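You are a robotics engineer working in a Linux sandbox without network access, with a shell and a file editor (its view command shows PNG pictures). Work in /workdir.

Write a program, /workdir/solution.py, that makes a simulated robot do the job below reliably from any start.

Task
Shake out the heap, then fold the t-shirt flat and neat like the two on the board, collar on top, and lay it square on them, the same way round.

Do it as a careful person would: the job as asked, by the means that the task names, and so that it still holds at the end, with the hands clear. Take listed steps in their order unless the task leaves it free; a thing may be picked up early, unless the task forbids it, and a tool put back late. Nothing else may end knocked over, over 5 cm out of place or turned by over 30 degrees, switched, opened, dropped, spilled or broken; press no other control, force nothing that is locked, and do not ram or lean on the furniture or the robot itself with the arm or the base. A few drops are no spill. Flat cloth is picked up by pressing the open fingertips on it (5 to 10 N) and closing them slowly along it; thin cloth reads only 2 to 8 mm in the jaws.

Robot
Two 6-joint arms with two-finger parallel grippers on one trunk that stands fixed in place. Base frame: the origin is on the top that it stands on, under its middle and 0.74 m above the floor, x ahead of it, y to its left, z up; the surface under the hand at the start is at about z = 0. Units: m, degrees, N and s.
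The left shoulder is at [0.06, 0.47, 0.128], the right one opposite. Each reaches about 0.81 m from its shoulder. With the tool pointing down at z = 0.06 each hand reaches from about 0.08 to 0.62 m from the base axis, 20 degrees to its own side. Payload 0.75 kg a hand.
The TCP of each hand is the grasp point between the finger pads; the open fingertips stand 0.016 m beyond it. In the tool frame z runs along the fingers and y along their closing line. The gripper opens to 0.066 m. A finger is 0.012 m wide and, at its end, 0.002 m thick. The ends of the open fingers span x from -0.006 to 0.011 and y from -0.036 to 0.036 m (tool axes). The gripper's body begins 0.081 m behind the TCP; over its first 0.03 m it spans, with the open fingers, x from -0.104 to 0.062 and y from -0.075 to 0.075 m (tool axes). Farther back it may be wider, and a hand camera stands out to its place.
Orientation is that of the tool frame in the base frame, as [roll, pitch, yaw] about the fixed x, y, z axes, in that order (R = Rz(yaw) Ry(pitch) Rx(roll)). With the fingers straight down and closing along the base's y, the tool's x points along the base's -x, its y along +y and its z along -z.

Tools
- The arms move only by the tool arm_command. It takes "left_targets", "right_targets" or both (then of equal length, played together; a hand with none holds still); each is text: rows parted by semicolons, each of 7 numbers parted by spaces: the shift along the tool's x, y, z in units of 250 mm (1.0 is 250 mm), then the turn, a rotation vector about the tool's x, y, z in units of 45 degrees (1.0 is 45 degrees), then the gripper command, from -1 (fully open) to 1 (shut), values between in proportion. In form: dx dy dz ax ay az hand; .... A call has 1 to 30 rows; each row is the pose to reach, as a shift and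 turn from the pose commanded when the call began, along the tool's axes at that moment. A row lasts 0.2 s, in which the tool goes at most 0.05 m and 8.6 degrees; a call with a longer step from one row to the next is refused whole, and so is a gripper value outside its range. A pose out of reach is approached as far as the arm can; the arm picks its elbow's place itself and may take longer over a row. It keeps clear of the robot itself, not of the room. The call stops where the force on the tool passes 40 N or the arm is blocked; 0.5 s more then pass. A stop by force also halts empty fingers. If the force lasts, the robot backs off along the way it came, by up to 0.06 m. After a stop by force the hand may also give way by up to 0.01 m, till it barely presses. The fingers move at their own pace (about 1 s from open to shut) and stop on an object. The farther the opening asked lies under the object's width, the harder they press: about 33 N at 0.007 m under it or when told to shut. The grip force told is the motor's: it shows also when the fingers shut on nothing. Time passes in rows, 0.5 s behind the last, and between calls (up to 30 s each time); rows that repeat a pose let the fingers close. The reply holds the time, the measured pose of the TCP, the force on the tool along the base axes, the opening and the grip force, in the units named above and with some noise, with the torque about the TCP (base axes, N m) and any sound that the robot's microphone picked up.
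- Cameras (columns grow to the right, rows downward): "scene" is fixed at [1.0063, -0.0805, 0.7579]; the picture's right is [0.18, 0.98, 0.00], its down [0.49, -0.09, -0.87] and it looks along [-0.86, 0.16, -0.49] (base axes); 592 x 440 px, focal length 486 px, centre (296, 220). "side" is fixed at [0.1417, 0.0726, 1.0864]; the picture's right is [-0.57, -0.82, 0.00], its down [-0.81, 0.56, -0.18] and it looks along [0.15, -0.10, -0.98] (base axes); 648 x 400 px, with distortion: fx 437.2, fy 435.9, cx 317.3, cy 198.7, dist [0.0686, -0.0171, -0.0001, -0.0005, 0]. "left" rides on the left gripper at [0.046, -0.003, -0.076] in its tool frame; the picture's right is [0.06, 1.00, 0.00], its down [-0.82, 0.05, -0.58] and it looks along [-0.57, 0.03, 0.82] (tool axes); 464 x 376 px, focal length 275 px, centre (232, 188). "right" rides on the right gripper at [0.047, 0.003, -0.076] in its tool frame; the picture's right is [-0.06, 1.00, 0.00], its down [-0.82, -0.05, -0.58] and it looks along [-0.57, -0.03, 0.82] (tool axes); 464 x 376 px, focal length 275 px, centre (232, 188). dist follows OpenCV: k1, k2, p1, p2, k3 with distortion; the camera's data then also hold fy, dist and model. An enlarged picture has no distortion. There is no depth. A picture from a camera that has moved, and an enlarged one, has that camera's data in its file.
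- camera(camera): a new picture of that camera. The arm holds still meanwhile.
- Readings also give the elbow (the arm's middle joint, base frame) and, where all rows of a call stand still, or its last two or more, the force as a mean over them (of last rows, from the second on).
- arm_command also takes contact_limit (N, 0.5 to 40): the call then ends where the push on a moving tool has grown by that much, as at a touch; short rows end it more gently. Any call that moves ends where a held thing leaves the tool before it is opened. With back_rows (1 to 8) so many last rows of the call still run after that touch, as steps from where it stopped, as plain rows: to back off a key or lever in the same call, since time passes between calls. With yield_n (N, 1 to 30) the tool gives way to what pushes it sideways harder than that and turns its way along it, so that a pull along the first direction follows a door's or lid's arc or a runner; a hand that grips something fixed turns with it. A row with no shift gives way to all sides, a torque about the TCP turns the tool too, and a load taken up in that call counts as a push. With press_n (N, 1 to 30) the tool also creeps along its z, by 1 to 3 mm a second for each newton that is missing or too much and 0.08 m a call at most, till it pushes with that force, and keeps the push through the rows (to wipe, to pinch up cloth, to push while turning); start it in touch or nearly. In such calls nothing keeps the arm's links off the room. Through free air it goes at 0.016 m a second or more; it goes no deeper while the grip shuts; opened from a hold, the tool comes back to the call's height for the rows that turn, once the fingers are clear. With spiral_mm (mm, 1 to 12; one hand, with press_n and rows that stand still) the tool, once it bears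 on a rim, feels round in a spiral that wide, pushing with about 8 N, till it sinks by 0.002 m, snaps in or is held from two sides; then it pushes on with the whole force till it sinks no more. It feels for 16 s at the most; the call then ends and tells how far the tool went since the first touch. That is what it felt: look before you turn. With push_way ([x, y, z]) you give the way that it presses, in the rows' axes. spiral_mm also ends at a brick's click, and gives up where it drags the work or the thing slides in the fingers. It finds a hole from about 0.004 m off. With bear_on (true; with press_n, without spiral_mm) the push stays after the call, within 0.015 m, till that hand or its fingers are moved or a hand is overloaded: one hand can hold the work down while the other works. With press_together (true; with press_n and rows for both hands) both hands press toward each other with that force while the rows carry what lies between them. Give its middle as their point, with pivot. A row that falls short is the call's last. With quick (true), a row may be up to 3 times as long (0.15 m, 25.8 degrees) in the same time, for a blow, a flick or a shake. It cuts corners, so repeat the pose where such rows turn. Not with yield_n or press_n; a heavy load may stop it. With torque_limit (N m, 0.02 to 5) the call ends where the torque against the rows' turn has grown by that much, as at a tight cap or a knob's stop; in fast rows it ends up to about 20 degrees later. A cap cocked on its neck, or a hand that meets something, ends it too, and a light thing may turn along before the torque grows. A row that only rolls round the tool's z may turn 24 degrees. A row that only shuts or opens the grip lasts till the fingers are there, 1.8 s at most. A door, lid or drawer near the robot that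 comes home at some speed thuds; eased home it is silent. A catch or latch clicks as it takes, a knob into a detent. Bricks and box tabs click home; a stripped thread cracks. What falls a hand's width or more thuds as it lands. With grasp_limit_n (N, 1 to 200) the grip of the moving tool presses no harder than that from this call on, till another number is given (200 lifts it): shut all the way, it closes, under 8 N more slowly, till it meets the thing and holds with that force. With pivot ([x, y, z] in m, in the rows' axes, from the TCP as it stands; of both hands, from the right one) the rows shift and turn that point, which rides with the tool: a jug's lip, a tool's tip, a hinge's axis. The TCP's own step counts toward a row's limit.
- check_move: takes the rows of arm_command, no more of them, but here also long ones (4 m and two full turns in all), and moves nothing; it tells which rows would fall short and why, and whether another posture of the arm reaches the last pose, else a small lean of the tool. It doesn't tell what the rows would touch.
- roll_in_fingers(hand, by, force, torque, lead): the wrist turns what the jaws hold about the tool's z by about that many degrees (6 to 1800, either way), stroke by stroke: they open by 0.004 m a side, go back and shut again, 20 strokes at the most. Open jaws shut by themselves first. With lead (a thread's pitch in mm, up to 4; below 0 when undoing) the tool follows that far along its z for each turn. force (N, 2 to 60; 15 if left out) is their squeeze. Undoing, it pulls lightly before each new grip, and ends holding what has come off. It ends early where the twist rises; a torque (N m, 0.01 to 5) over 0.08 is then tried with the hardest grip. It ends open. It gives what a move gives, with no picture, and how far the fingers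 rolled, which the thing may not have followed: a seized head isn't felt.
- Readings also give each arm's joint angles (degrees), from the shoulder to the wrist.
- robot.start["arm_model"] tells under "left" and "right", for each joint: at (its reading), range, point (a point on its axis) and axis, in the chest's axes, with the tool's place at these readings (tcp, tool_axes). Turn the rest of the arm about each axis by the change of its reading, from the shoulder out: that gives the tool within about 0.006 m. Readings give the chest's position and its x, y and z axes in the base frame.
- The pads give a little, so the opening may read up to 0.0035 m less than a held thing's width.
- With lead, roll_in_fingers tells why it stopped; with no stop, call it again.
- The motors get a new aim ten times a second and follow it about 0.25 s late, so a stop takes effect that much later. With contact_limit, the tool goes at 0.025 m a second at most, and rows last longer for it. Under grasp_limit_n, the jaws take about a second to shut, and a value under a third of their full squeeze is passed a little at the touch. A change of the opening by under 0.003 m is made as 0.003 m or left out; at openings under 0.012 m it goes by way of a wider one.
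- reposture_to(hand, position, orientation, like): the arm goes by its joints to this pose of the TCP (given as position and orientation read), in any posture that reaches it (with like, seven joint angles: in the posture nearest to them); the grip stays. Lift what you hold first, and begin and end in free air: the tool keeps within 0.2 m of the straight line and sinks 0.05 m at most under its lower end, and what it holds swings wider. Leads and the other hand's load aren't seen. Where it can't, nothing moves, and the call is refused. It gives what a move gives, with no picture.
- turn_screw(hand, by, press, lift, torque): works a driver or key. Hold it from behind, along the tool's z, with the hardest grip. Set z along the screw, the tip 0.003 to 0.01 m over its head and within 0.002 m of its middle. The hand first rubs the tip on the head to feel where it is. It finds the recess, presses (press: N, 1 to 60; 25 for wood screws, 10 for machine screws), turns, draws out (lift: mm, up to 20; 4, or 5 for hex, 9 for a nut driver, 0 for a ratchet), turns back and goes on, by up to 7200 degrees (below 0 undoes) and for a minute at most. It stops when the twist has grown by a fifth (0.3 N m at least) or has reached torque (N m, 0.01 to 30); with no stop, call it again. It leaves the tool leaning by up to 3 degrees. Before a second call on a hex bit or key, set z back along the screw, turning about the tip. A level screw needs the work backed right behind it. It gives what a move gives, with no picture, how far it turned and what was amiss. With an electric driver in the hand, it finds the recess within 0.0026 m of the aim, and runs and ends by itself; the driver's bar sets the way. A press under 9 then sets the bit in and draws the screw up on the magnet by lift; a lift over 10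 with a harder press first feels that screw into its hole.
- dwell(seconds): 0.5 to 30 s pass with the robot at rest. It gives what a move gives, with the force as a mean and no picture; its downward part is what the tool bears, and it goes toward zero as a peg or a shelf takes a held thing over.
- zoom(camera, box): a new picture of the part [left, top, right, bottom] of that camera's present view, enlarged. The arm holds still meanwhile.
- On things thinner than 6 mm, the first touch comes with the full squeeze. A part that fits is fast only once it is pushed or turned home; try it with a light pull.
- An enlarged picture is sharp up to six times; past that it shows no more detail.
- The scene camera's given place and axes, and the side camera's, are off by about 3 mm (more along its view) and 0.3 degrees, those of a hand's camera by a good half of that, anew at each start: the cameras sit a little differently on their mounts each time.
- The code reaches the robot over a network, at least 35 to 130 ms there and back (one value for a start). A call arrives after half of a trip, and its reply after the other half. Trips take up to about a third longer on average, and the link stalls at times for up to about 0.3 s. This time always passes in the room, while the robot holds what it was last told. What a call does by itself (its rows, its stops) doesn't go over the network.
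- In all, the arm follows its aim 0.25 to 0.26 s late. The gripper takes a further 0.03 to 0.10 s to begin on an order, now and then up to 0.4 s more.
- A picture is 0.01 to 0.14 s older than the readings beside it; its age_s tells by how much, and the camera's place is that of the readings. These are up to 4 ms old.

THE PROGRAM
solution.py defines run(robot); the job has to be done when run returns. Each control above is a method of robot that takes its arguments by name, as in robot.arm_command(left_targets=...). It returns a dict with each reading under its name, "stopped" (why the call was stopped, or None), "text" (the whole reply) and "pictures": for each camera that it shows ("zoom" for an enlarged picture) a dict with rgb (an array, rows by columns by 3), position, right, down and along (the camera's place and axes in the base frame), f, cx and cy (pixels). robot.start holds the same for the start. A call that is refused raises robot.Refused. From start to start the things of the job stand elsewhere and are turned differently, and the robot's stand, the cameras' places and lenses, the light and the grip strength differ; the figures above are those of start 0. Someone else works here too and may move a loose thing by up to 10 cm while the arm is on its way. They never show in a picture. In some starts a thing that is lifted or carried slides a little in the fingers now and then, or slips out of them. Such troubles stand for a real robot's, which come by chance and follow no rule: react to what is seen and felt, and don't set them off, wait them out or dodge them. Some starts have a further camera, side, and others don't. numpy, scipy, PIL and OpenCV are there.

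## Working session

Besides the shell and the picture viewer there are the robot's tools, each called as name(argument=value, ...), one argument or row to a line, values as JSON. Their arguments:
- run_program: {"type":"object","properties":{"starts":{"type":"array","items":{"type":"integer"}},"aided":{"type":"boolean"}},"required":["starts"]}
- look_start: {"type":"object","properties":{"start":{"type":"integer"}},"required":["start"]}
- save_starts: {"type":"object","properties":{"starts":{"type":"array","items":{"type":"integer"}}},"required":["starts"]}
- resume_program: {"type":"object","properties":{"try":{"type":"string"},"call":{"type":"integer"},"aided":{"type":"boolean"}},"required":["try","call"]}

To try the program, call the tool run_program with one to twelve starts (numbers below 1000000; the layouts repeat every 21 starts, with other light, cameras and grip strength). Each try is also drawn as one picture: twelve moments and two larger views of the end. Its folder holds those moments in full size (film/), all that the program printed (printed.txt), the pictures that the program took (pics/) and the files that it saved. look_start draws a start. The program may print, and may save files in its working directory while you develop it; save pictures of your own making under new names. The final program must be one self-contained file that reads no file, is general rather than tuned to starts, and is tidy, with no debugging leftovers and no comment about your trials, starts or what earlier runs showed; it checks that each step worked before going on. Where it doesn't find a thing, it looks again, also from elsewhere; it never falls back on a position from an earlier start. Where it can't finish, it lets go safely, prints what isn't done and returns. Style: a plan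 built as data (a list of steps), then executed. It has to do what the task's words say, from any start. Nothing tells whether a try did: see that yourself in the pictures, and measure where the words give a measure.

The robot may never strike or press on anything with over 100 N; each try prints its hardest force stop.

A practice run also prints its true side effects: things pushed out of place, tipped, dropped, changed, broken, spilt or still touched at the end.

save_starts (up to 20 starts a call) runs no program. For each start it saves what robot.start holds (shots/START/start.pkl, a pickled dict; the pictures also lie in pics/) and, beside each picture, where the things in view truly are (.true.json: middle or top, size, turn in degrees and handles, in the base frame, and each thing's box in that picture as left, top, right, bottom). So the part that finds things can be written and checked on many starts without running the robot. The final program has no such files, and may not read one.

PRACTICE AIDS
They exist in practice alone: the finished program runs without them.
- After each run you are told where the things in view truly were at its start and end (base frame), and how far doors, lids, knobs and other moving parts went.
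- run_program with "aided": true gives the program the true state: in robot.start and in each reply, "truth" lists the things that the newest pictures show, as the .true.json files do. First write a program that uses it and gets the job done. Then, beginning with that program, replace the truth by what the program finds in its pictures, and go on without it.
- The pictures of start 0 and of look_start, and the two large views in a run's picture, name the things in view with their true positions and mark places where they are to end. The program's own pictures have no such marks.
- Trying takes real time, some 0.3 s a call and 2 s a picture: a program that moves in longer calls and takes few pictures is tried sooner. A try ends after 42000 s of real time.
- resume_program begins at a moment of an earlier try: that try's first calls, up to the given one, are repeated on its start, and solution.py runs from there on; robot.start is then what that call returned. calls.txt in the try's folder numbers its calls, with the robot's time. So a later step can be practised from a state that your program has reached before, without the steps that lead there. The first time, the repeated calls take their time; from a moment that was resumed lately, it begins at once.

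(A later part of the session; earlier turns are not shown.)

```bash
cd /workdir; cat src/c_eyes.py src/d_shape.py
```

```text
def project(picture, points):
    offset = points - np.asarray(picture['position'])
    depth = np.maximum(offset @ picture['along'], 1e-3)
    x, y = offset @ picture['right'] / depth, offset @ picture['down'] / depth
    if picture.get('dist') is not None:
        k1, k2, p1, p2, k3 = picture['dist']
        r = np.minimum(x * x + y * y, 1.5)
        scale = 1 + k1 * r + k2 * r ** 2 + k3 * r ** 3
        x, y = x * scale + 2 * p1 * x * y + p2 * (r + 2 * x * x), y * scale + p1 * (r + 2 * y * y) + 2 * p2 * x * y
    return picture['f'] * x + picture['cx'], picture.get('fy', picture['f']) * y + picture['cy']


class Sight:
    """A picture laid out on the map at some height, with its light and tint measured against the table's."""

    def __init__(self, picture, height, robot_balls):
        self.eye, self.height = np.asarray(picture['position']), height
        rows, columns = picture['rgb'].shape[:2]
        screen = np.zeros((rows, columns), np.uint8)
        for centre, radius in robot_balls:
            depth = (centre - self.eye) @ picture['along']
            if depth > 0.02:
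                cv2.circle(screen, [int(w) for w in project(picture, centre)], int(picture['f'] * (radius + 0.03) / depth), 1, -1)
        u, v = (np.clip(w - 0.5, -1, 4000).astype(np.float32) for w in project(picture, raised(GRID, height)))
        self.seen = (u > 1) & (u < columns - 2) & (v > 1) & (v < rows - 2)
        image = cv2.remap(picture['rgb'].astype(np.float32), u, v, cv2.INTER_LINEAR, borderMode=cv2.BORDER_REPLICATE)
        image = cv2.GaussianBlur(image, (0, 0), 0.8) + 4
        near = image[self.seen & (distance(GRID, 0) < 0.4)]
        white = np.median(near[near.min(1) >= np.percentile(near.min(1), 60)], 0) if len(near) else np.full(3, 150)
        shade = np.log(image / white)
        self.light = shade.mean(2)
        self.tint = shade - self.light[..., None]
        self.strength = np.linalg.norm(self.tint, axis=2)
        dull = (self.light < -0.45) & (self.strength < 0.35)
        self.clear = self.seen & ~grown(dull & (cv2.remap(screen, u, v, cv2.INTER_NEAREST) > 0), 0.006)

    def coloured(self, tint):
        share = self.tint @ tint / (tint @ tint)
        off = np.linalg.norm(self.tint - share[..., None] * tint, axis=2)
        return self.seen & (share > 0.38) & (off < 0.45 * share * np.linalg.norm(tint)) & (self.light > -2.2)

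    def behind(self, pile, margin):
        """The part of the map that the pile hides, with a margin round it."""
        rays = np.vstack([raised(corners(pile, FOLDED + 2 * margin), z) for z in (0.01, PILE_TOP + 2 * THICKNESS)]) - self.eye
        places = self.eye[:2] + rays[:, :2] * ((self.height - self.eye[2]) / rays[:, 2:])
        return painted(cv2.convexHull(places.astype(np.float32))[:, 0])

    def bare_table(self):
        """The smooth grey surface round the robot's foot."""
        plain = self.seen & (self.strength < 0.075) & (abs(self.light + 0.08) < 0.4)
        for field, blur, limit in ((self.light, 0.9, 0.011), (self.tint[..., 0] - self.tint[..., 2], 2.0, 0.006)):
            plain &= np.hypot(*np.gradient(cv2.GaussianBlur(field, (0, 0), blur))) < limit
        labels, _ = ndimage.label(depth_in(~grown(~grown(plain, 0.003), 0.003)) > 0.014)
        return grown(np.isin(labels, labels[distance(GRID, 0) < 0.22]) & (labels > 0), 0.021)


def closed(mask, by):
    """The mask with its narrow gaps and small holes filled."""
    labels, _ = ndimage.label(depth_in(grown(mask, by)) <= by)
    return mask | (labels == 0) | (np.bincount(labels.ravel()) * CELL ** 2 < 0.006)[labels]


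def blobs(mask, least):
    labels, count = ndimage.label(mask)
    return [labels == i for i in 1 + np.flatnonzero(np.bincount(labels.ravel())[1:] * CELL ** 2 > least)]


def outline(mask):
    contours, _ = cv2.findContours(mask.astype(np.uint8), cv2.RETR_EXTERNAL, cv2.CHAIN_APPROX_NONE)
    return ORIGIN + CELL * max(contours, key=len)[:, 0, ::-1]


class View:
    """The shirt as it lies: where there is cloth, where its print shows, and where there is surely none."""

    def __init__(self, cloth, marks, known, room, height):
        self.cloth, self.marks, self.bare, self.room, self.height = cloth, marks, known & (room > 0) & ~cloth, room, height
        self.middle = GRID[cloth].mean(0)


def fused(sights, masks, gap=0):
    """The first camera has its say wherever it has a clear view; the next fills in. Hidden strips are bridged."""
    mask, known = np.zeros((2, CELLS, CELLS), bool)
    for sight, own in zip(sights, masks):
        mask |= own & ~known
        known |= sight.clear
    return closed(mask | (closed(mask, 0.06) & ~known), gap) if gap else mask


class Eyes:
    """Keeps the map of the table and finds the shirt on it."""

    def __init__(self, robot, arms):
        self.robot, self.arms, self.pile = robot, arms, None
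        self.cameras = [name for name in ('side', 'scene') if name in robot.start['pictures']]

    def sight(self, camera, height=0.005):
        body = [(centre, radius) for a, b, radius in MAST for centre in np.linspace(a, b, 14)]
        for hand in HANDS:
            centres, radii = balls(hand, self.arms.measured(hand)[None])
            body += zip(centres[0], radii)
        return Sight(self.robot.camera(camera=camera)['pictures'][camera], height, body)

    def survey(self):
        """Learn the free table, the cloth's tint and which cloth is the heap."""
        sights = [self.sight(camera) for camera in self.cameras]
        table = largest(fused(sights, [sight.bare_table() for sight in sights], 0.012) | (distance(GRID, 0) < 0.1))
        if area(table) < 0.1:
            raise Trouble('the table is not seen')
        self.top = hull(table)
        inner = depth_in(self.top) > 0.03
        vivid = np.vstack([sight.tint[inner & sight.seen & (sight.light > -1.6) & (sight.strength > 0.4)] for sight in sights])
        if len(vivid) * CELL ** 2 < 0.003:
            raise Trouble('no cloth is seen')
        self.tint = np.median(vivid, 0)
        cloth = fused(sights, [sight.coloured(self.tint) for sight in sights])
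        things = [blob for blob in blobs(closed(cloth, 0.008), 0.004) if area(blob & inner) > 0.004]
        if not things:
            raise Trouble('no heap is seen')
        heap = min(things, key=lambda blob: distance(GRID[blob].mean(0), SHOULDER['right'][:2]))
        self.elsewhere = grown(np.any([np.zeros_like(heap), *blobs(cloth & ~heap, 0.001)], 0), 0.015)
        table = closed(table | (grown(heap, 0.05) & self.top), 0.012) & (distance(GRID, 0) > MAST[0][2])
        self.room, self.sweep = depth_in(table), depth_in(table | ~inner)
        self.arms.room = [(self.sweep, CLUTTER)]

    def note_pile(self, pile):
        self.pile = pile
        free = (self.arms.room[0][0] > 0) | (distance(GRID, pile.origin) < 0.27)
        self.arms.room = [(depth_in(free), CLUTTER), (depth_in(~painted(corners(pile, FOLDED))), PILE_TOP - 0.01)]

    def has_moved(self, view, places):
        """Whether the cloth's outline near the places is no longer the view's."""
        now, near = self.look(view.height), np.any([distance(GRID, place[:2]) < 0.1 for place in places], 0)
        differs = (now.cloth & (depth_in(view.bare) > 0.012)) | (now.bare & (depth_in(view.cloth) > 0.012))
        return area(differs & near) > 0.0015

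    def look(self, height=0.005):
        sights = [self.sight(camera, height) for camera in self.cameras]
        for sight in sights if self.pile else ():
            sight.seen &= ~sight.behind(self.pile, 0.012)
            sight.clear &= sight.seen
        known = np.any([sight.clear for sight in sights], 0)
        cloth = fused(sights, [sight.coloured(self.tint) & ~self.elsewhere for sight in sights], 0.008)
        cloth = largest(cloth, cloth & self.top)
        if area(cloth) < 0.004:
            raise Trouble('the shirt is not seen')
        white = fused(sights, [sight.clear & (sight.light > -0.45) & (sight.strength < 0.2) for sight in sights])
        return View(cloth, white & (depth_in(cloth & (self.room > 0.012)) > 0.008), known, self.room, height)


def inside(polygon, points):
    """How deep the points lie in a polygon and its mirror image."""
    contour = polygon.astype(np.float32)
    return np.array([cv2.pointPolygonTest(contour, (abs(float(s)), float(t)), True) for s, t in points])


SAMPLES = lattice(0.31, 0.29, 0.0125)
IN_BODY = inside(np.vstack([BODY, (-0.1, 0.2), (-0.1, HEM)]), SAMPLES)
IN_SLEEVE = inside(SLEEVE, SAMPLES) > 0
SLEEVE_SWING = (distance(np.column_stack([abs(SAMPLES[:, 0]), SAMPLES[:, 1]]), (0.15, 0.125)) < 0.135) & (abs(SAMPLES[:, 0]) > 0.135)
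WEIGHTS = np.select([IN_BODY > 0, IN_SLEEVE, SLEEVE_SWING, IN_BODY > -0.06], [1, 0.6, 0, -1])


class Tip:
    """A corner of the cloth: where to pinch it, the way into the cloth, how far it stands out, and its two straight edges.
    Only the hem has square corners with two long edges."""

    def __init__(self, grip, inward, boldness=0.0, edges=((0, 0), (0, 0))):
        self.grip, self.inward, self.boldness = grip, inward, boldness
        self.is_square = abs(unit(edges).prod(0).sum()) < 0.27 and distance(edges, 0).min() > 0.06
        self.is_hem = self.is_square and distance(edges, 0).min() > 0.135


def straight_start(line):
    """The longest straight stretch at the start of a line."""
    for end in range(8, len(line)):
        if from_segment(line[:end], line[0], line[end]).max() > 0.011:
            return line[end - 1] - line[0]
    return line[-1] - line[0]


def tips(view):
    """The corners of the outline that can be pinched on the free table, the boldest first."""
    edge = outline(depth_in(depth_in(view.cloth) > 0.004) > -0.004)[::2]
    cloth = GRID[::2, ::2][view.cloth[::2, ::2]]
    apart = distance(edge[:, None], cloth)
    boldness = sum(0.5 - (apart < radius).sum(1) * (2 * CELL) ** 2 / (np.pi * radius ** 2) for radius in (0.04, 0.08))
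    places, found = [], []
    for i in np.argsort(-boldness):
        if boldness[i] > 0.12 and all(distance(edge[i], place) > 0.07 for place in places):
            places.append(edge[i])
            inward = unit(cloth[apart[i] < 0.05].mean(0) - edge[i])
            grips = edge[i] + np.outer(INSET + np.arange(0, 0.031, 0.005), inward)
            edges = [straight_start(np.roll(edge, -i, 0)), straight_start(np.roll(edge, -i - 1, 0)[::-1])]
            found += [Tip(grip, inward, boldness[i], edges) for grip in grips[lookup(view.room, grips) > 0.012][:1]]
    return found


class Shirt(Frame):
    """The shirt's pattern laid over a view, and how well it fits. It is sought near a frame, if one is given.
    The part that would lie in the unseen region is known to be gathered or folded in."""

    def __init__(self, view, near, unseen):
        evidence = cv2.GaussianBlur((view.cloth * 1.0 - view.bare) * ~unseen, (0, 0), 2)
        used = WEIGHTS != 0

        def rate(place):
            return lookup(evidence, place(SAMPLES[used])) @ WEIGHTS[used] / (WEIGHTS[used] > 0).sum()

        def fitted(frame):
            frame, _ = best_frame(rate, frame.origin, frame.angle + np.arange(-15, 16, 3), 0.048, 0.012)
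            return best_frame(rate, frame.origin, frame.angle + np.arange(-3, 3.1, 1), 0.009, 0.003)

        def merit(fit):
            frame, rating = fit
            return rating + (np.clip(3 * frame.local(self.marks.mean(0))[1], -0.15, 0.15) if self.face_up else 0)

        self.marks = GRID[view.marks]
        self.face_up = area(view.marks) > 0.0005
        first = fitted(near or best_frame(rate, view.middle, range(0, 360, 10), 0.06, 0.02)[0])
        turned = fitted(Frame(first[0].place((0, HEM + COLLAR)), first[0].angle + 180))
        frame, _ = first if merit(first) + 0.15 * (near is not None) >= merit(turned) else turned
        super().__init__(frame.origin, frame.angle)
        places = self.place(SAMPLES)
        cloth, bare = lookup(view.cloth, places), lookup(view.bare, places)
        counted = ~lookup(unseen, places)
        body = (IN_BODY > 0) & counted
        self.shown = body.sum() / (IN_BODY > 0).sum() + 0.2 * (near is not None)
        self.lacking = (bare & body).sum() / body.sum()
        self.covered = (cloth & body).sum() / body.sum()
        self.stray = (cloth & (lookup(view.room, places) > 0) & counted & (IN_BODY < -0.015) & ~SLEEVE_SWING).sum() / body.sum()
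        rim = abs(depth_in(view.cloth) - INSET + 0.004) < 0.002
        self.rim, self.cramped = self.local(GRID[rim]), np.maximum(0.05 - view.room[rim], 0)

    def is_open(self):
        return self.shown > 0.58 and self.lacking < 0.14 and self.covered > 0.72 and self.stray < 0.03

    def side_grips(self, side):
        """Where to pinch the hem and the shoulder on one side."""
        hem, shoulder = SIDE_GRIPS * (side, 1)
        outward = 0.7 * self.rim @ unit((side, -1))
        grips = self.rim[[np.argmin(distance(self.rim, hem) - outward), np.argmin(distance(self.rim, shoulder) + 1.5 * self.cramped)]]
        require((distance(grips, [hem, shoulder]) < (0.08, 0.06)).all(), 'the edge of the shirt is not there')
        return self.place(grips)


def borders(view, frame, axis, lines):
    """Where the cloth begins and ends along one axis of the frame, on lines at those places on the other axis."""
    along = np.arange(-0.3, 0.3, 0.001)
    covered = lookup(view.cloth, frame.origin + along[:, None, None] * frame.axes[axis] + np.outer(lines, frame.axes[1 - axis]))
    return np.array([along[covered.argmax(0)], along[::-1][covered[::-1].argmax(0)]])


def lettering(marks, about):
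    """The frame of the straight line of letters at the top of the print, which is turned by about that angle."""
    def line(angle):
        local = Frame((0, 0), angle).local(marks)
        return local[local[:, 1] >= np.median(local[:, 1])]

    angle = min(about + np.arange(-40, 40.1, 0.5), key=lambda angle: line(angle)[:, 1].std())
    return Frame(Frame((0, 0), angle).place(np.percentile(line(angle), (2, 98), axis=0).mean(0)), angle)
```

```bash
cd /workdir; cat src/e_hands.py
```

```text
TRAIL, RUN_UP = 0.48, 0.27  # it takes that far to trail the shirt, and to lay the doubled shirt down
PARK = {'left': pose((0.31, 0.52, 0.28), opening=JAWS), 'right': pose((0.27, -0.48, 0.28), opening=JAWS)}


def stop(places, speed=0.25, turn=0, point=(0, 0)):
    """A place for each hand on a route. The jaws turn by turn, and the fingers point that many degrees aside."""
    return dict(places=places, speed=speed, turn=turn, point=np.asarray(point))


def line_turn(before, after):
    """How far the line between the hands turns."""
    return wrap(bearing(np.subtract(after['left'][:2], after['right'][:2])) - bearing(np.subtract(before['left'][:2], before['right'][:2])))


def abreast(frame, width, t, z):
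    """Places for the two hands side by side in a frame, each at its own t and z if two are given."""
    return dict(zip(HANDS, raised(frame.place(np.column_stack([(-width / 2, width / 2), np.broadcast_to(t, 2)])), z)))


def lengthwise(frame, s, ts, z):
    """Places for the two hands one behind the other in a frame, each at its own t."""
    return {hand: raised(frame.place((s, t)), z) for hand, t in zip(HANDS, ts)}


def standing(hand, place, ways, leans, opening):
    """Poses at a place for jaws that close along each of the ways, with the fingers pointing that many degrees to its left."""
    closing = raised(heading(ways), 0)
    fingers = Rotation.from_rotvec(closing * np.asarray(leans)[:, None], degrees=True).apply((0, 0, -1))
    return poses_from(hand, place, np.stack([np.cross(closing, fingers), closing, fingers], -1), opening)


class Hands:
    """Pinches, carries and lets go of cloth, in poses that keep clear of the robot and the room."""

    def __init__(self, arms, eyes):
        self.arms, self.eyes = arms, eyes

    def holding(self):
        return [hand for hand in HANDS if self.arms.holds(hand)]

    def check(self, hands):
        if not all(self.arms.holds(hand) for hand in hands):
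            raise Slip('the cloth slipped out')

    def cheapest(self, options):
        """Of each hand's poses with their costs, the cheapest with room to spare, and the cost."""
        short = {}
        for hand, (poses, costs) in options.items():
            gap = clearance(hand, poses, self.arms.room)
            costs = costs + 60 * np.maximum(0.025 - gap, 0) + 1000 * (gap < 0)
            best = np.argsort(costs)[:24]
            short[hand] = poses[best], costs[best]
        picks = np.array(list(itertools.product(*(range(len(costs)) for _, costs in short.values()))))
        poses = {hand: short[hand][0][picks[:, i]] for i, hand in enumerate(short)}
        total = sum(short[hand][1][picks[:, i]] for i, hand in enumerate(short))
        if len(short) == 2:
            gap = gap_between(poses)
            total = total + 60 * np.maximum(0.04 - gap, 0) + 1000 * (gap < 0.012)
        if total.min() >= 1000:
            raise Trouble('there is no room for the hands')
        return {hand: poses[hand][total.argmin()] for hand in poses}, total.min()

    def pinches(self, targets, ends=None, turn=0, leeway=90, surface=0.0, kept=(), flips=(0, 180)):
        """Poses that pinch at each hand's (place, way of closing) and can go on, turning, to its end; and their cost."""
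        options = {hand: (self.arms.aim[hand][None], np.zeros(1)) for hand in kept}
        for hand, (place, way) in targets.items():
            twist, lean, flip = np.array(list(itertools.product(range(-leeway, leeway + 1, 15), range(-45, 46, 9), flips))).T
            poses = standing(hand, raised(place[:2], surface + 0.004), bearing(way) + twist + flip, lean, PINCH)
            later = poses[:, ROLL] - turn + (wrap(azimuth(hand, ends[hand]) - azimuth(hand, place)) if ends else 0)
            options[hand] = poses, abs(twist) / 35 + abs(lean) / 25 + (poses[:, ROLL] / 130) ** 2 + (later / 130) ** 4
        poses, cost = self.cheapest(options)
        return {hand: poses[hand] for hand in targets}, cost

    def pinch(self, poses, view):
        """Press the open fingertips on the cloth and shut them, once it is sure that the cloth still lies as in the view."""
        high, low = ({hand: changed(p, z=p[Z] + height) for hand, p in poses.items()} for height in (0.15, 0.035))
        self.arms.move(*self.release(poses), leg(high, 0.7, swing=True), leg(low, 0.4))
        if view and not self.holding() and self.eyes.has_moved(view, poses.values()):
            raise Miss('the shirt was moved')
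        down = {hand: changed(p, xy=2 * p[:2] - self.arms.measured(hand)[:2], z=p[Z] + 0.006) for hand, p in poses.items()}
        shut = {hand: changed(p, opening=0) for hand, p in down.items()}
        with contextlib.suppress(Trouble):
            self.arms.move(leg(down, 0.1), leg(down, rows=4), leg(shut), press_n=7)
        if set(poses) - set(self.holding()):
            raise Miss('a pinch caught no cloth')

    def route(self, stops, start=None):
        """Legs through the stops, and their cost. The jaws of two hands turn with the line between them."""
        last, legs, total = dict(start or self.arms.aim), [], 0
        twisted = dict.fromkeys(HANDS, 0)
        tilt, share, twist = np.array(list(itertools.product(range(-48, 121, 3), (0, 0.5, 1), (0, -20, 20, -45, 45, -80, 80, -120, 120)))).T
        for places, speed, turn, point in (s.values() for s in stops):
            options, rolls = {}, {}
            for hand, place in places.items():
                lean, forward = Frame((0, 0), azimuth(hand, place)).local(point)
                rolls[hand] = last[hand][ROLL] - twisted[hand] + wrap(azimuth(hand, place) - azimuth(hand, last[hand])) - turn
                poses = changed(np.tile(pose(place), (len(tilt), 1)), tilt=tilt, lean=lean * share, roll=rolls[hand] + twist)
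                costs = abs(twist) / 30 + abs(tilt - last[hand][TILT]) / 90 + abs(lean) * (1 - share) / 35
                options[hand] = poses, costs + abs(tilt - forward - max(200 * place[Z] - 40, 0)) / 35
            poses, cost = self.cheapest(options)
            twisted.update({hand: poses[hand][ROLL] - rolls[hand] for hand in poses})
            legs.append(leg(poses, speed))
            last.update(poses)
            total += cost
        return legs, total

    def carry(self, stops, exact=False):
        """Carry the cloth through the stops. To end exactly, halt short of the last and make up for how far the arms are off."""
        legs, _ = self.route(stops)
        if exact:
            before, last = [self.arms.aim, *(stretch['poses'] for stretch in legs)][-2:]
            legs[-1] = dict(legs[-1], poses={hand: p + (before[hand] - p) * 0.03 / distance(before[hand][:3], p[:3]) for hand, p in last.items()})
            self.arms.move(*legs)
            taut = unit(self.arms.aim['left'][:3] - self.arms.aim['right'][:3]) * (len(last) == 2)
            for hand, p in last.items():
                off = self.arms.aim[hand][:3] - self.arms.measured(hand)[:3]
                p[:3] += off - (off @ taut) * taut
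            legs = [leg(last, 0.1)]
        self.arms.move(*legs)
        self.check(stops[0]['places'])

    def hoist(self, places):
        """Lift the cloth, let it hang from the places, and shake it."""
        now = {hand: self.arms.aim[hand][:3] for hand in places}
        turn = line_turn(now, places) if len(places) == 2 else 0
        clear = {hand: raised(p[:2], max(p[Z], 0.16)) for hand, p in now.items()}
        half = {hand: (clear[hand] + places[hand]) / 2 for hand in places}
        for hand, place in half.items():
            place[:2] += heading(azimuth(hand, place)) * max(0.23 - distance(place[:2], SHOULDER[hand][:2]), 0)
        legs, _ = self.route([stop(clear, 0.35), stop(half, 0.5, turn / 2), stop(places, 0.5, turn / 2)])
        up = legs[-1]['poses']
        down = {hand: changed(p, z=p[Z] - 0.12) for hand, p in up.items()}
        self.arms.move(*legs, *[leg(down, 0.7), leg(up, 0.7)] * 2)
        self.check(places)

    def release(self, hands):
        """Legs that open the jaws and rise out of the cloth."""
        here = {hand: changed(self.arms.aim[hand], opening=max(self.arms.aim[hand][OPENING], PINCH)) for hand in hands}
        legs = [leg(here)] if any(self.arms.aim[hand][OPENING] == 0 for hand in hands) else []
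        if any(p[Z] < 0.15 for p in here.values()):
            back = {hand: p - pose(0.035 * tool_axes(hand, p[None])[0, :, 2] - (0, 0, 0.005)) for hand, p in here.items()}
            legs += [leg(back, 0.2), leg({hand: changed(p, z=max(p[Z], 0.17)) for hand, p in back.items()}, 0.6)]
        return legs

    def park(self, hands=HANDS):
        """Let go and get out of the cameras' way."""
        if any(distance(self.arms.aim[hand][:3], PARK[hand][:3]) > 0.01 for hand in hands):
            self.arms.move(*self.release(hands), leg({hand: PARK[hand] for hand in hands}, 0.7, swing=True))


class Sites:
    """Finds the places on the table that leave the most room for each piece of work."""

    def __init__(self, eyes):
        self.room, self.sweep = eyes.room, eyes.sweep
        self.off_robot = 4 * np.min([distance(GRID, 0) - MAST[0][2], *(distance(GRID, foot[:2]) - 0.08 for foot in SHOULDER.values())], 0)
        self.access = {hand: self.access_map(hand) for hand in HANDS}
        self.reach = {hand: 0.75 - distance(GRID, SHOULDER[hand][:2]) for hand in HANDS}
        self.middle = GRID.reshape(-1, 2)[np.min([self.room, *self.access.values()], 0).argmax()]

    def access_map(self, hand):
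        """How deep each place lies in the part of the table where the hand can pinch."""
        places = raised(GRID[3::6, 3::6].reshape(-1, 2), 0.005)
        good = np.zeros(len(places), bool)
        for tilt, roll in ((0, 0), (0, 90), (20, 0), (40, 0)):
            good |= clearance(hand, np.hstack([places, np.tile((tilt, 0, roll, 0), (len(places), 1))]), []) > 0
        return np.minimum(2 * depth_in(np.kron(good.reshape(CELLS // 6, -1), np.ones((6, 6))) > 0), self.room - 0.015)

    def roomiest(self, needs, angles, reach):
        """The frame that best meets needs of (map, local places, least depth), and the margin that is left."""
        def rate(place):
            margins = [lookup(field, place(points)).min(1) - least for field, points, least in needs]
            return -0.01 * np.log(np.exp(np.divide(margins, -0.01).clip(-50, 50)).sum(0))

        frame, _ = best_frame(rate, self.middle, angles, reach, 0.025)
        return best_frame(rate, frame.origin, frame.angle + np.arange(-6, 7, 3), 0.02, 0.005)

    @functools.cache
    def lane(self, hand):
        """Where one hand can trail the shirt along the table. It ends at the origin, and t runs to the tail."""
        tail = lattice(0.06, 0.09, 0.045) + (0, TRAIL - 0.02)
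        return self.roomiest([(self.room, np.vstack([tail, lattice(0.05, 0.1, 0.05) + (0, 0.18)]), 0), (self.room, (0, 0), 0.03),
                              (self.access[hand], (0, 0), 0), (self.reach[hand], (0, TRAIL), 0.02),
                              (self.access[other(hand)], tail, 0)], range(-70, 1, 10) if hand == 'left' else range(40, 111, 10), 0.4)[0]

    def drawing_needs(self, width, run):
        """What it takes for both hands, that far apart, to draw the shirt that far to the origin."""
        needs = [(self.off_robot, lattice(width / 2, 0.1, 0.02) + (0, 0.1), 0), (self.sweep, lattice(0.16, 0.15, 0.05) + (0, 0.2), -0.025)]
        for hand, s in zip(HANDS, (-width / 2, width / 2)):
            needs += [(self.access[hand], (s, 0), 0), (self.room, (s, 0), 0), (self.reach[hand], (s, run), 0.02),
                      (-3 * self.reach[hand], lattice(0.01, 0.15, 0.05) + (s, 0.2), -3 * 0.58)]
        return needs

    @functools.cache
    def landing(self, width):
        """Where both hands can draw the shirt out. They end on either side of the origin, and t runs to the tail."""
        corner = (0.24 if width < 0.33 else 0.15, 0.28)
        needs = [(self.sweep, np.add(corner, [(0, 0), (0, 0.12)]), 0.01), (self.room, (-0.154, 0.31), 0.005), (self.sweep, (0.15, 0.3), 0.05),
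                 (self.access['right'], corner, 0), (self.access['left'], [corner, (-0.15, 0.28)], 0)]
        return self.roomiest(needs + self.drawing_needs(width, 0.36), range(5, 46, 10), 0.25)[0]

    def runway(self):
        """Where the shirt can be drawn out by its hem, to be taken by its middle or by its right side next."""
        hem, shoulder = SIDE_GRIPS - (0, SIDE_GRIPS[0, 1])
        needs = [(self.sweep, lattice(SIDE, 0.04, 0.04) + (0, 0.4), -0.02), (self.access['left'], [hem, (-0.145, 0.21)], 0.01),
                 (self.access['right'], shoulder, 0.01), (self.sweep, shoulder, 0.055)]
        return self.roomiest(needs + self.drawing_needs(HEM_HOLD, 0.36), range(-15, 46, 10), 0.25)[0]

    def berth(self):
        """Where the shirt can lie flat, its hem toward the left arm, so that both its sides can be pinched."""
        body = lattice(0.16, 0.22, 0.04) + (0, CROSS_FOLD)
        needs = [(self.off_robot, body, 0), (self.sweep, np.vstack([body, (0.25, 0.12)]), -0.015), (2 * self.room, 0.9 * body, 0.03)]
        needs += [(self.access[hand], [(s, CROSS_FOLD), end], 0.02) for hand, s, end in zip(HANDS, (-0.14, 0.14), SIDE_GRIPS)]
        return self.roomiest(needs, range(-75, -34, 10), 0.15)[0]

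    def pocket(self):
        """Where the doubled shirt can be laid, clear of the bay. The origin is the middle of its fold."""
        off_bay = depth_in(~painted(corners(BAY, BOARD)))
        piece = np.vstack([lattice(SIDE, 0.1, 0.04) + (0, 0.1), (0.26, 0.15)])
        needs = [(off_bay, piece, 0.015), (self.off_robot, piece, 0), (self.sweep, np.vstack([piece, lattice(0.12, 0.01, 0.04) + (0, RUN_UP)]), -0.01),
                 (self.room, [(-0.09, 0), (-0.09, 0.16), (-0.04, FOLDED[1])], 0), (self.reach['left'], (-0.145, RUN_UP), 0.08),
                 (-self.reach['left'], (-0.145, 0), -0.52), (self.access['right'], (0.145, 0), 0)]
        needs += [(self.access[hand], (SIDE_FOLD, t), 0.02) for hand, t in zip(HANDS, FOLD_GRIPS)]
        return self.roomiest(needs, range(-50, -9, 10), 0.25)[0]
```

```bash
cd /workdir; cat src/g_job.py
```

```text
HANG, STRETCH, LEAN_BACK = 0.26, 0.006, 18  # how high and how taut the shirt hangs from its middle, and how the fingers lean
# The way of the hands over the pile, as s and height: down and across, then back over the first layer.
FORTH = (0.08, 0.365), (-0.1075, 0.2)
BACK = (-0.05, 0.125), (0, 0.06), (0.0825, 0.022)
PATS = (0.08, -0.085), (-0.08, -0.085), (-0.08, 0), (-0.08, 0.07), (0.08, 0.07), (0.08, 0)
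LAYS, RELAYS = 10, 1
ALWAYS_SIDE = False


def cheapest_of(plans, complaint='there is no way to take hold of the shirt'):
    """Of the plans that can be made, the one that costs least. Each is a planner with its arguments, and tells its cost first."""
    made = []
    for planner, *arguments in plans:
        with contextlib.suppress(Trouble):
            made.append(planner(*arguments))
    require(made, complaint)
    return min(made, key=lambda plan: plan[0])[1:]


class Job:
    """The steps of the job. Each checks its result and raises Trouble if it falls short."""

    def __init__(self, robot):
        self.arms = Arms(robot)
        self.eyes = Eyes(robot, self.arms)
        self.hands = Hands(self.arms, self.eyes)
        self.board = Board(self.arms, self.eyes, self.hands)
        self.missed = []

    def look(self, height=0.005):
        self.hands.park()
        self.view = self.eyes.look(height)
        return self.view

    def survey(self):
        self.hands.park()
        self.eyes.survey()
        self.sites = Sites(self.eyes)
        self.runway, self.berth, self.pocket = self.sites.runway(), self.sites.berth(), self.sites.pocket()

    def pinch(self, poses):
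        """Pinch, and remember where that fails."""
        try:
            self.hands.pinch(poses, self.view)
        except Miss:
            self.missed += [p[:2] for hand, p in poses.items() if not self.arms.holds(hand)]
            raise

    def misses_at(self, tip):
        return sum(distance(place, tip.grip) < 0.03 for place in self.missed)

    def hangs(self):
        return any(self.arms.aim[hand][Z] > 0.12 for hand in self.hands.holding())

    def pick_up(self):
        """Take the shirt with one hand: by a corner, or else anywhere on the free table."""
        def plan(hand, tip):
            poses, cost = self.hands.pinches({hand: (tip.grip, tip.inward)})
            return cost / 10 - tip.boldness + self.misses_at(tip) + distance(tip.grip, SHOULDER[hand][:2]), poses

        view = self.look()
        depth = np.minimum(depth_in(view.cloth), view.room)
        require(depth.max() > 0.008, 'the shirt is not on the table')
        corners = [*tips(view), Tip(GRID.reshape(-1, 2)[depth.argmax()], (1, 0))]
        self.pinch(*cheapest_of(itertools.product([plan], HANDS, corners)))

    def trail(self, hand):
        """Shake the shirt in one hand and trail it along the table."""
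        self.hands.park([other(hand)])
        lane = self.sites.lane(hand)
        self.hands.hoist({hand: raised(lane.place((0, TRAIL - 0.1)), TRAIL + 0.13)})
        self.hands.carry([stop({hand: raised(lane.place((0, TRAIL)), TRAIL + 0.03)}, 0.4), stop({hand: raised(lane.origin, 0.07)}, 0.3)])
        self.view, self.unseen = self.eyes.look(), None

    def shake_out(self):
        """Shake the shirt out. If it had to be picked up, do so again by the corner that hung lowest."""
        if self.hangs():
            return self.trail(self.hands.holding()[0])
        self.pick_up()
        holder, = self.hands.holding()
        self.trail(holder)
        with contextlib.suppress(Miss):
            self.pinch(cheapest_of(self.corner_plans([holder]))[0])
            self.trail(other(holder))

    def lay(self, landing, width, drop, tail=1, expected=None):
        """Hang the shirt from both hands, that far apart, shake it, and draw it onto the table. It hangs that far down,
        must not touch too soon, and trails from the landing along t or, with a tail of -1, against it."""
        def aloft(height):
            shifts = itertools.product(np.arange(-0.1, 0.11, 0.02), np.arange(0, 0.3, 0.01), (0, -12, -24))
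            for aside, short, turn in sorted(shifts, key=lambda shift: np.abs(shift) @ (1.5, 1, 0.002)):
                frame = Frame(landing.place((aside, tail * (0.44 - short))), landing.angle + turn)
                there = abreast(frame, width, 0, height)
                reached = all(distance(p, SHOULDER[hand]) < 0.765 and distance(p[:2], SHOULDER[hand][:2]) > 0.23 for hand, p in there.items())
                ahead = frame.local((0, 0))[1] < -0.035
                if reached and ahead and lookup(self.eyes.sweep, frame.place(lattice(0.15, 0.01, 0.05))).min() > -0.025:
                    return there, 0.44 - short
            raise Trouble('there is no room to hang the shirt')

        landing = landing or self.sites.landing(width)
        self.unseen, self.expected, self.missed = landing.local(GRID)[..., 1] * tail < 0.02, expected, []
        self.side_lays += expected is self.berth
        self.hands.hoist(aloft(max(drop + 0.04, 0.47))[0])
        start, travel = aloft(drop + 0.02)
        above = abreast(landing, width, 0, max(drop - 1.05 * travel, 0.06))
        ends = abreast(landing, width, 0, 0.03 if tail > 0 else 0.055)
        self.hands.carry([stop(start, 0.3, line_turn(self.arms.aim, start)), stop(above, 0.25, line_turn(start, above)), stop(ends, 0.2)])

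    def hold(self, places, ways, ends, leeway=90):
        """The pinches for the hands that are given a way of closing, and their cost. Both go on from their places to their ends."""
        require(all(lookup(self.eyes.room, places[hand]) > 0.005 for hand in ways), 'those places are not on the free table')
        turn = line_turn(places, ends)
        require(abs(turn) < 125, 'the arms would cross')
        targets = {hand: (places[hand], way) for hand, way in ways.items()}
        return self.hands.pinches(targets, ends, turn, leeway, kept=[hand for hand in HANDS if hand not in ways])

    def by_corners(self, *corners):
        """Plan to lay the shirt out from a corner for each hand; a hand that is given none keeps its hold. The hem is best:
        two of its corners, or one with the nearer of the two that are held. Else corners far apart are good."""
        taken = {hand: tip for hand, tip in zip(HANDS, corners) if tip}
        places = {hand: taken[hand].grip if hand in taken else self.arms.aim[hand][:2] for hand in HANDS}
        apart = min(distance(*places.values()), 0.52)
        width = min(round(apart, 2), 0.43)
        require(taken and width > 0.15, 'the corners are too close')
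        hem = all(tip.is_hem for tip in taken.values()) and width < 0.37
        if len(taken) == 1:
            (free, tip), = taken.items()
            hem = hem and self.arms.holds(free) and distance(self.arms.aim[free][:2], tip.grip) > width
        poses, cost = self.hold(places, {hand: tip.inward for hand, tip in taken.items()}, abreast(self.runway, width, 0, 0))
        cost = cost / 20 - np.mean([tip.boldness + 0.3 * tip.is_square - self.misses_at(tip) for tip in taken.values()])
        if hem:
            expected = Frame(self.runway.place((0, -SIDE_GRIPS[0, 1])), self.runway.angle)
            return cost - 1.5 - len(taken) / 2, poses, (self.runway, HEM_HOLD, 0.46, 1, expected)
        cost += 0.5 * any(tip.is_hem for tip in taken.values()) * (len(self.hands.holding()) == 2)
        return cost - 2 * apart + 0.3 * len(taken), poses, (None, width, 0.39 if apart > 0.42 else 0.49)

    def corner_plans(self, holding):
        corners = [tip for tip in tips(self.view) if all(distance(tip.grip, self.arms.aim[hand][:2]) > 0.1 for hand in holding)][:6]
        pairs = list(itertools.permutations([tip for tip in corners if tip.is_hem or not holding], 2)) if len(holding) != 1 else []
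        pairs += [(None, tip) if hand == 'left' else (tip, None) for hand in holding for tip in corners]
        return [(self.by_corners, *pair) for pair in pairs]

    def by_side(self, side):
        """Plan to lay the open shirt in the berth from one of its sides: toward the mast or away, so that it ends face up."""
        tail = side if self.shirt.face_up else -side
        landing = Frame(self.berth.place((0.14 * tail, SIDE_GRIPS[:, 1].mean())), self.berth.angle + 90)
        places = dict(zip(HANDS, self.shirt.side_grips(side)))
        poses, cost = self.hold(places, dict.fromkeys(HANDS, self.shirt.axes[0]), abreast(landing, SIDE_HOLD, 0, 0))
        return cost / 20 - 4.5 + self.side_lays + 0.2 * tail, poses, (landing, SIDE_HOLD, 0.33 if tail < 0 else 0.38, tail, self.berth)

    def by_middle(self):
        """The line of the cross fold and the pinches at its ends, if the shirt lies face up and flat enough."""
        def plan(*insets):
            places = {hand: shirt.place((s, t)) for hand, s in zip(HANDS, (far + insets[0], near - insets[1]))}
            poses, cost = self.hold(places, dict.fromkeys(HANDS, shirt.axes[1]), abreast(self.pocket, 2 * SIDE, 0, 0), 0)
            return cost + 40 * sum(insets), Frame(shirt.place((0, t)), shirt.angle), poses

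        shirt, slack = self.shirt, 0.007 * min(self.side_lays, 3)
        require(shirt and shirt.face_up, 'the shirt does not lie open and face up')
        hem, top = borders(self.view, shirt, 1, (-0.08, 0.08))
        by_print = np.percentile(shirt.local(shirt.marks)[:, 1], 2) - PRINT
        t = CROSS_FOLD + 0.7 * by_print + 0.3 * (hem.mean() - HEM)
        far, near = np.median(borders(self.view, shirt, 0, t - np.arange(0.01, 0.07, 0.01)), 1).clip(-SIDE, SIDE)
        require(abs(hem - HEM - by_print).max() < 0.03 + slack and near - far > 0.31 - slack, 'the shirt does not lie flat')
        require(min(top) - by_print > COLLAR - 0.05 - 2 * slack and shirt.lacking < 0.09 + 2 * slack, 'the shirt is not spread')
        return cheapest_of(itertools.product([plan], *[(0.022, 0.036, 0.05)] * 2))

    def find_shirt(self):
        """Look at the shirt. If it lies open, with its collar away from the left arm, let go of it for a clear view."""
        self.hands.park([hand for hand in HANDS if not self.arms.holds(hand)])
        self.view, self.shirt = self.eyes.look(), None
        if self.unseen is not None:
            fits = (Shirt(self.view, near, self.unseen) for near in dict.fromkeys((self.expected, None)))
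            self.shirt = next((fit for fit in fits if fit.is_open() and abs(wrap(fit.angle + 30)) < 85), None)
        if self.shirt and self.hands.holding():
            self.hands.park()
            self.find_shirt()

    def spread(self):
        """Lay the shirt out by ever better grips, till it lies face up and can be taken by its middle."""
        self.side_lays, ropes = 0, 0
        for _ in range(LAYS):
            require(not self.hangs(), 'the shirt hangs from a hand')
            self.find_shirt()
            with contextlib.suppress(Trouble):
                require(self.side_lays or not ALWAYS_SIDE, 'x')
                return self.by_middle()
            ropes = ropes + 1 if area(self.view.cloth) < 0.05 and self.unseen is not None else 0
            require(ropes < 2, 'the shirt is twisted')
            sides = [(self.by_side, side) for side in (-1, 1) if self.shirt]
            poses, how = cheapest_of(sides + self.corner_plans(self.hands.holding()))
            with contextlib.suppress(Miss, Slip):
                self.pinch(poses)
                self.lay(*how)
        raise Trouble('the shirt does not come to lie flat')

    def fold_across(self):
        """Hang the shirt from its middle and draw it down with the hem half underneath."""
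        def across(frame, t, z):
            return abreast(Frame(frame.place((grips.mean(), 0)), frame.angle), np.ptp(grips) + STRETCH, t, z)

        self.hands.park()
        self.find_shirt()
        fold, poses = self.by_middle()
        self.hands.pinch(poses, self.view)
        grips, back = fold.local([poses[hand][:2] for hand in HANDS])[:, 0], LEAN_BACK * self.pocket.axes[1]
        self.hands.carry([stop(across(fold, 0, HANG), 0.2), stop(across(self.pocket, RUN_UP, HANG), 0.2, wrap(self.pocket.angle - fold.angle))])
        self.hands.carry([stop(across(self.pocket, RUN_UP, 0.235), 0.15), stop(across(self.pocket, 0.05, 0.05), 0.15, point=back),
                          stop(across(self.pocket, 0, 0.025), 0.1, point=back)], exact=True)

    def measure_piece(self):
        """Find the doubled shirt: its length, and its frame, which begins at the fold and runs through the print."""
        view, lines = self.look(0.008), np.arange(-0.05, 0.111, 0.01)
        require(area(view.marks) > 0.65 * PRINT_AREA, 'the front of the shirt does not show')
        name = lettering(GRID[view.marks], self.pocket.angle)
        skew = np.degrees(np.polyfit(lines, borders(view, name, 1, lines)[0], 1)[0])
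        frame = Frame(name.origin, name.angle + skew / 2)
        fold, top = borders(view, frame, 1, (-0.055, 0.055)).mean(1)
        self.piece, self.length = Frame(frame.place((0, fold)), frame.angle), top - fold
        require(abs(self.length - FOLDED[1]) < 0.022 and abs(skew) < 14, 'the shirt is not doubled square')
        require(borders(view, self.piece, 0, FOLD_GRIPS)[1].min() > SIDE_FOLD + 0.025, 'the side of the shirt is not spread')

    def fetch(self):
        """Bring the board to where both hands reach it."""
        self.board.find()
        self.board.home = self.board.home or self.eyes.pile
        edge = outline(self.view.cloth)[::10]
        self.board.bring(BAY, 0.018, 8, edge[distance(edge, BAY.origin) < 0.22])

    def lay_on_pile(self, piece, surface):
        """Hang the doubled shirt from the line of its right fold, lay it to and fro on the pile, and pat its edges down."""
        def over(s, z):
            return lengthwise(pile, s, ts - self.length / 2 + (-STRETCH / 4, STRETCH / 4), PILE_TOP + z)

        def plan(*signs):
            targets = {hand: (place, sign * piece.axes[0]) for (hand, place), sign in zip(lengthwise(piece, SIDE_FOLD, ts, 0).items(), signs)}
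            poses, cost = self.hands.pinches(targets, leeway=45, surface=surface, flips=[0])
            return cost + self.hands.route(lift + forth + back, poses)[1], poses

        pile, ts = self.eyes.pile, FOLD_GRIPS - (0, max(self.length - FOLDED[1], 0))
        lift = [stop(lengthwise(piece, 0.07, ts, 0.2), 0.25), stop(lengthwise(piece, 0.05, ts, 0.46), 0.25),
                stop(over(0.08, 0.42), 0.2, wrap(pile.angle - piece.angle))]
        forth, back = ([stop(over(s, z), 0.15) for s, z in way] for way in (FORTH, BACK))
        self.hands.pinch(*cheapest_of(itertools.product([plan], (1, -1), (1, -1))), None if surface else self.view)
        self.board.top = PILE_TOP + THICKNESS
        self.hands.carry(lift)
        self.hands.carry(forth, exact=True)
        self.hands.carry(back, exact=True)
        self.hands.park(['right'])
        self.board.pat(PATS)

    def fold_sides(self):
        """Fold both sides under as the shirt is laid on the pile."""
        self.measure_piece()
        self.lay_on_pile(self.piece, 0)

    def inspect(self):
        """See that the shirt lies square on the pile. If it is only a little off, take it up and lay it again."""
        for again in range(RELAYS, -1, -1):
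            shown, offset, jutting = self.board.judge()
            if shown > 0.72 * PRINT_AREA and abs(offset).max() < 0.024 and jutting < 0.0003:
                return
            require(again and shown > 0.6 * PRINT_AREA and jutting < 0.003, 'the shirt does not lie neatly')
            pile = self.eyes.pile
            self.lay_on_pile(Frame(pile.place(offset - (0, self.length / 2)), pile.angle), PILE_TOP + 0.006)

    def put_back(self):
        if self.board.home:
            self.board.bring(self.board.home, 0.025, 15)

    def put_down(self):
        """Let the shirt down onto the free table."""
        hand, spot = self.hands.holding()[0], self.pocket.place((0.06, 0.1))
        self.hands.park([other(hand)])
        self.hands.hoist({hand: raised(spot, 0.55)})
        self.hands.carry([stop({hand: raised(spot, 0.1)}, 0.4)])

    def make_room(self):
        """After a mishap at the pile, get the shirt off it and the board back to its place."""
        if self.board.top > PILE_TOP:
            with contextlib.suppress(Trouble):
                if not self.hands.holding():
                    self.pick_up()
            if not self.hands.holding():
                pile = self.eyes.pile
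                self.hands.park()
                self.hands.pinch(self.hands.pinches({'left': (pile.origin, pile.axes[0])}, surface=PILE_TOP + 0.006)[0], None)
            self.put_down()
            self.board.top = PILE_TOP
        if self.board.home:
            self.board.track(self.eyes.pile)
            self.put_back()

    def withdraw(self):
        """Leave things safe, however far the job has got."""
        for action in [self.put_down] * self.hangs() + [self.hands.park, self.put_back, self.hands.park]:
            with contextlib.suppress(Trouble):
                action()


# The steps: what each does, how, and the step to go back to if it goes wrong. After a mere miss a step is begun again.
PLAN = [('look the table over', Job.survey, Job.survey),
        ('make room', Job.make_room, Job.make_room),
        ('shake out the heap', Job.shake_out, Job.shake_out),
        ('spread the shirt', Job.spread, Job.shake_out),
        ('fold the shirt across', Job.fold_across, Job.spread),
        ('check the cross fold', Job.measure_piece, Job.shake_out),
        ('fetch the board', Job.fetch, Job.fetch),
        ('fold the sides under on the pile', Job.fold_sides, Job.make_room),
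        ('check the shirt on the pile', Job.inspect, Job.make_room),
        ('put the board back', Job.put_back, Job.put_back)]
SETBACKS, PATIENCE = 20, 1000  # after so many setbacks or seconds, nothing is begun again


def run(robot):
    job, steps, index, setbacks = Job(robot), [step for _, step, _ in PLAN], 0, 0
    while index < len(PLAN):
        name, step, fallback = PLAN[index]
        try:
            step(job)
            index += 1
        except Trouble as trouble:
            print(f'Could not {name}: {trouble}.')
            setbacks += 1
            if setbacks > SETBACKS or job.arms.reading['time_s'] > PATIENCE:
                break
            if not isinstance(trouble, Miss):
                index = steps.index(fallback)
    job.withdraw()
    print('Not done: ' + ', '.join(name for name, *_ in PLAN[index:]) + '.' if index < len(PLAN) else 'Done.')
```

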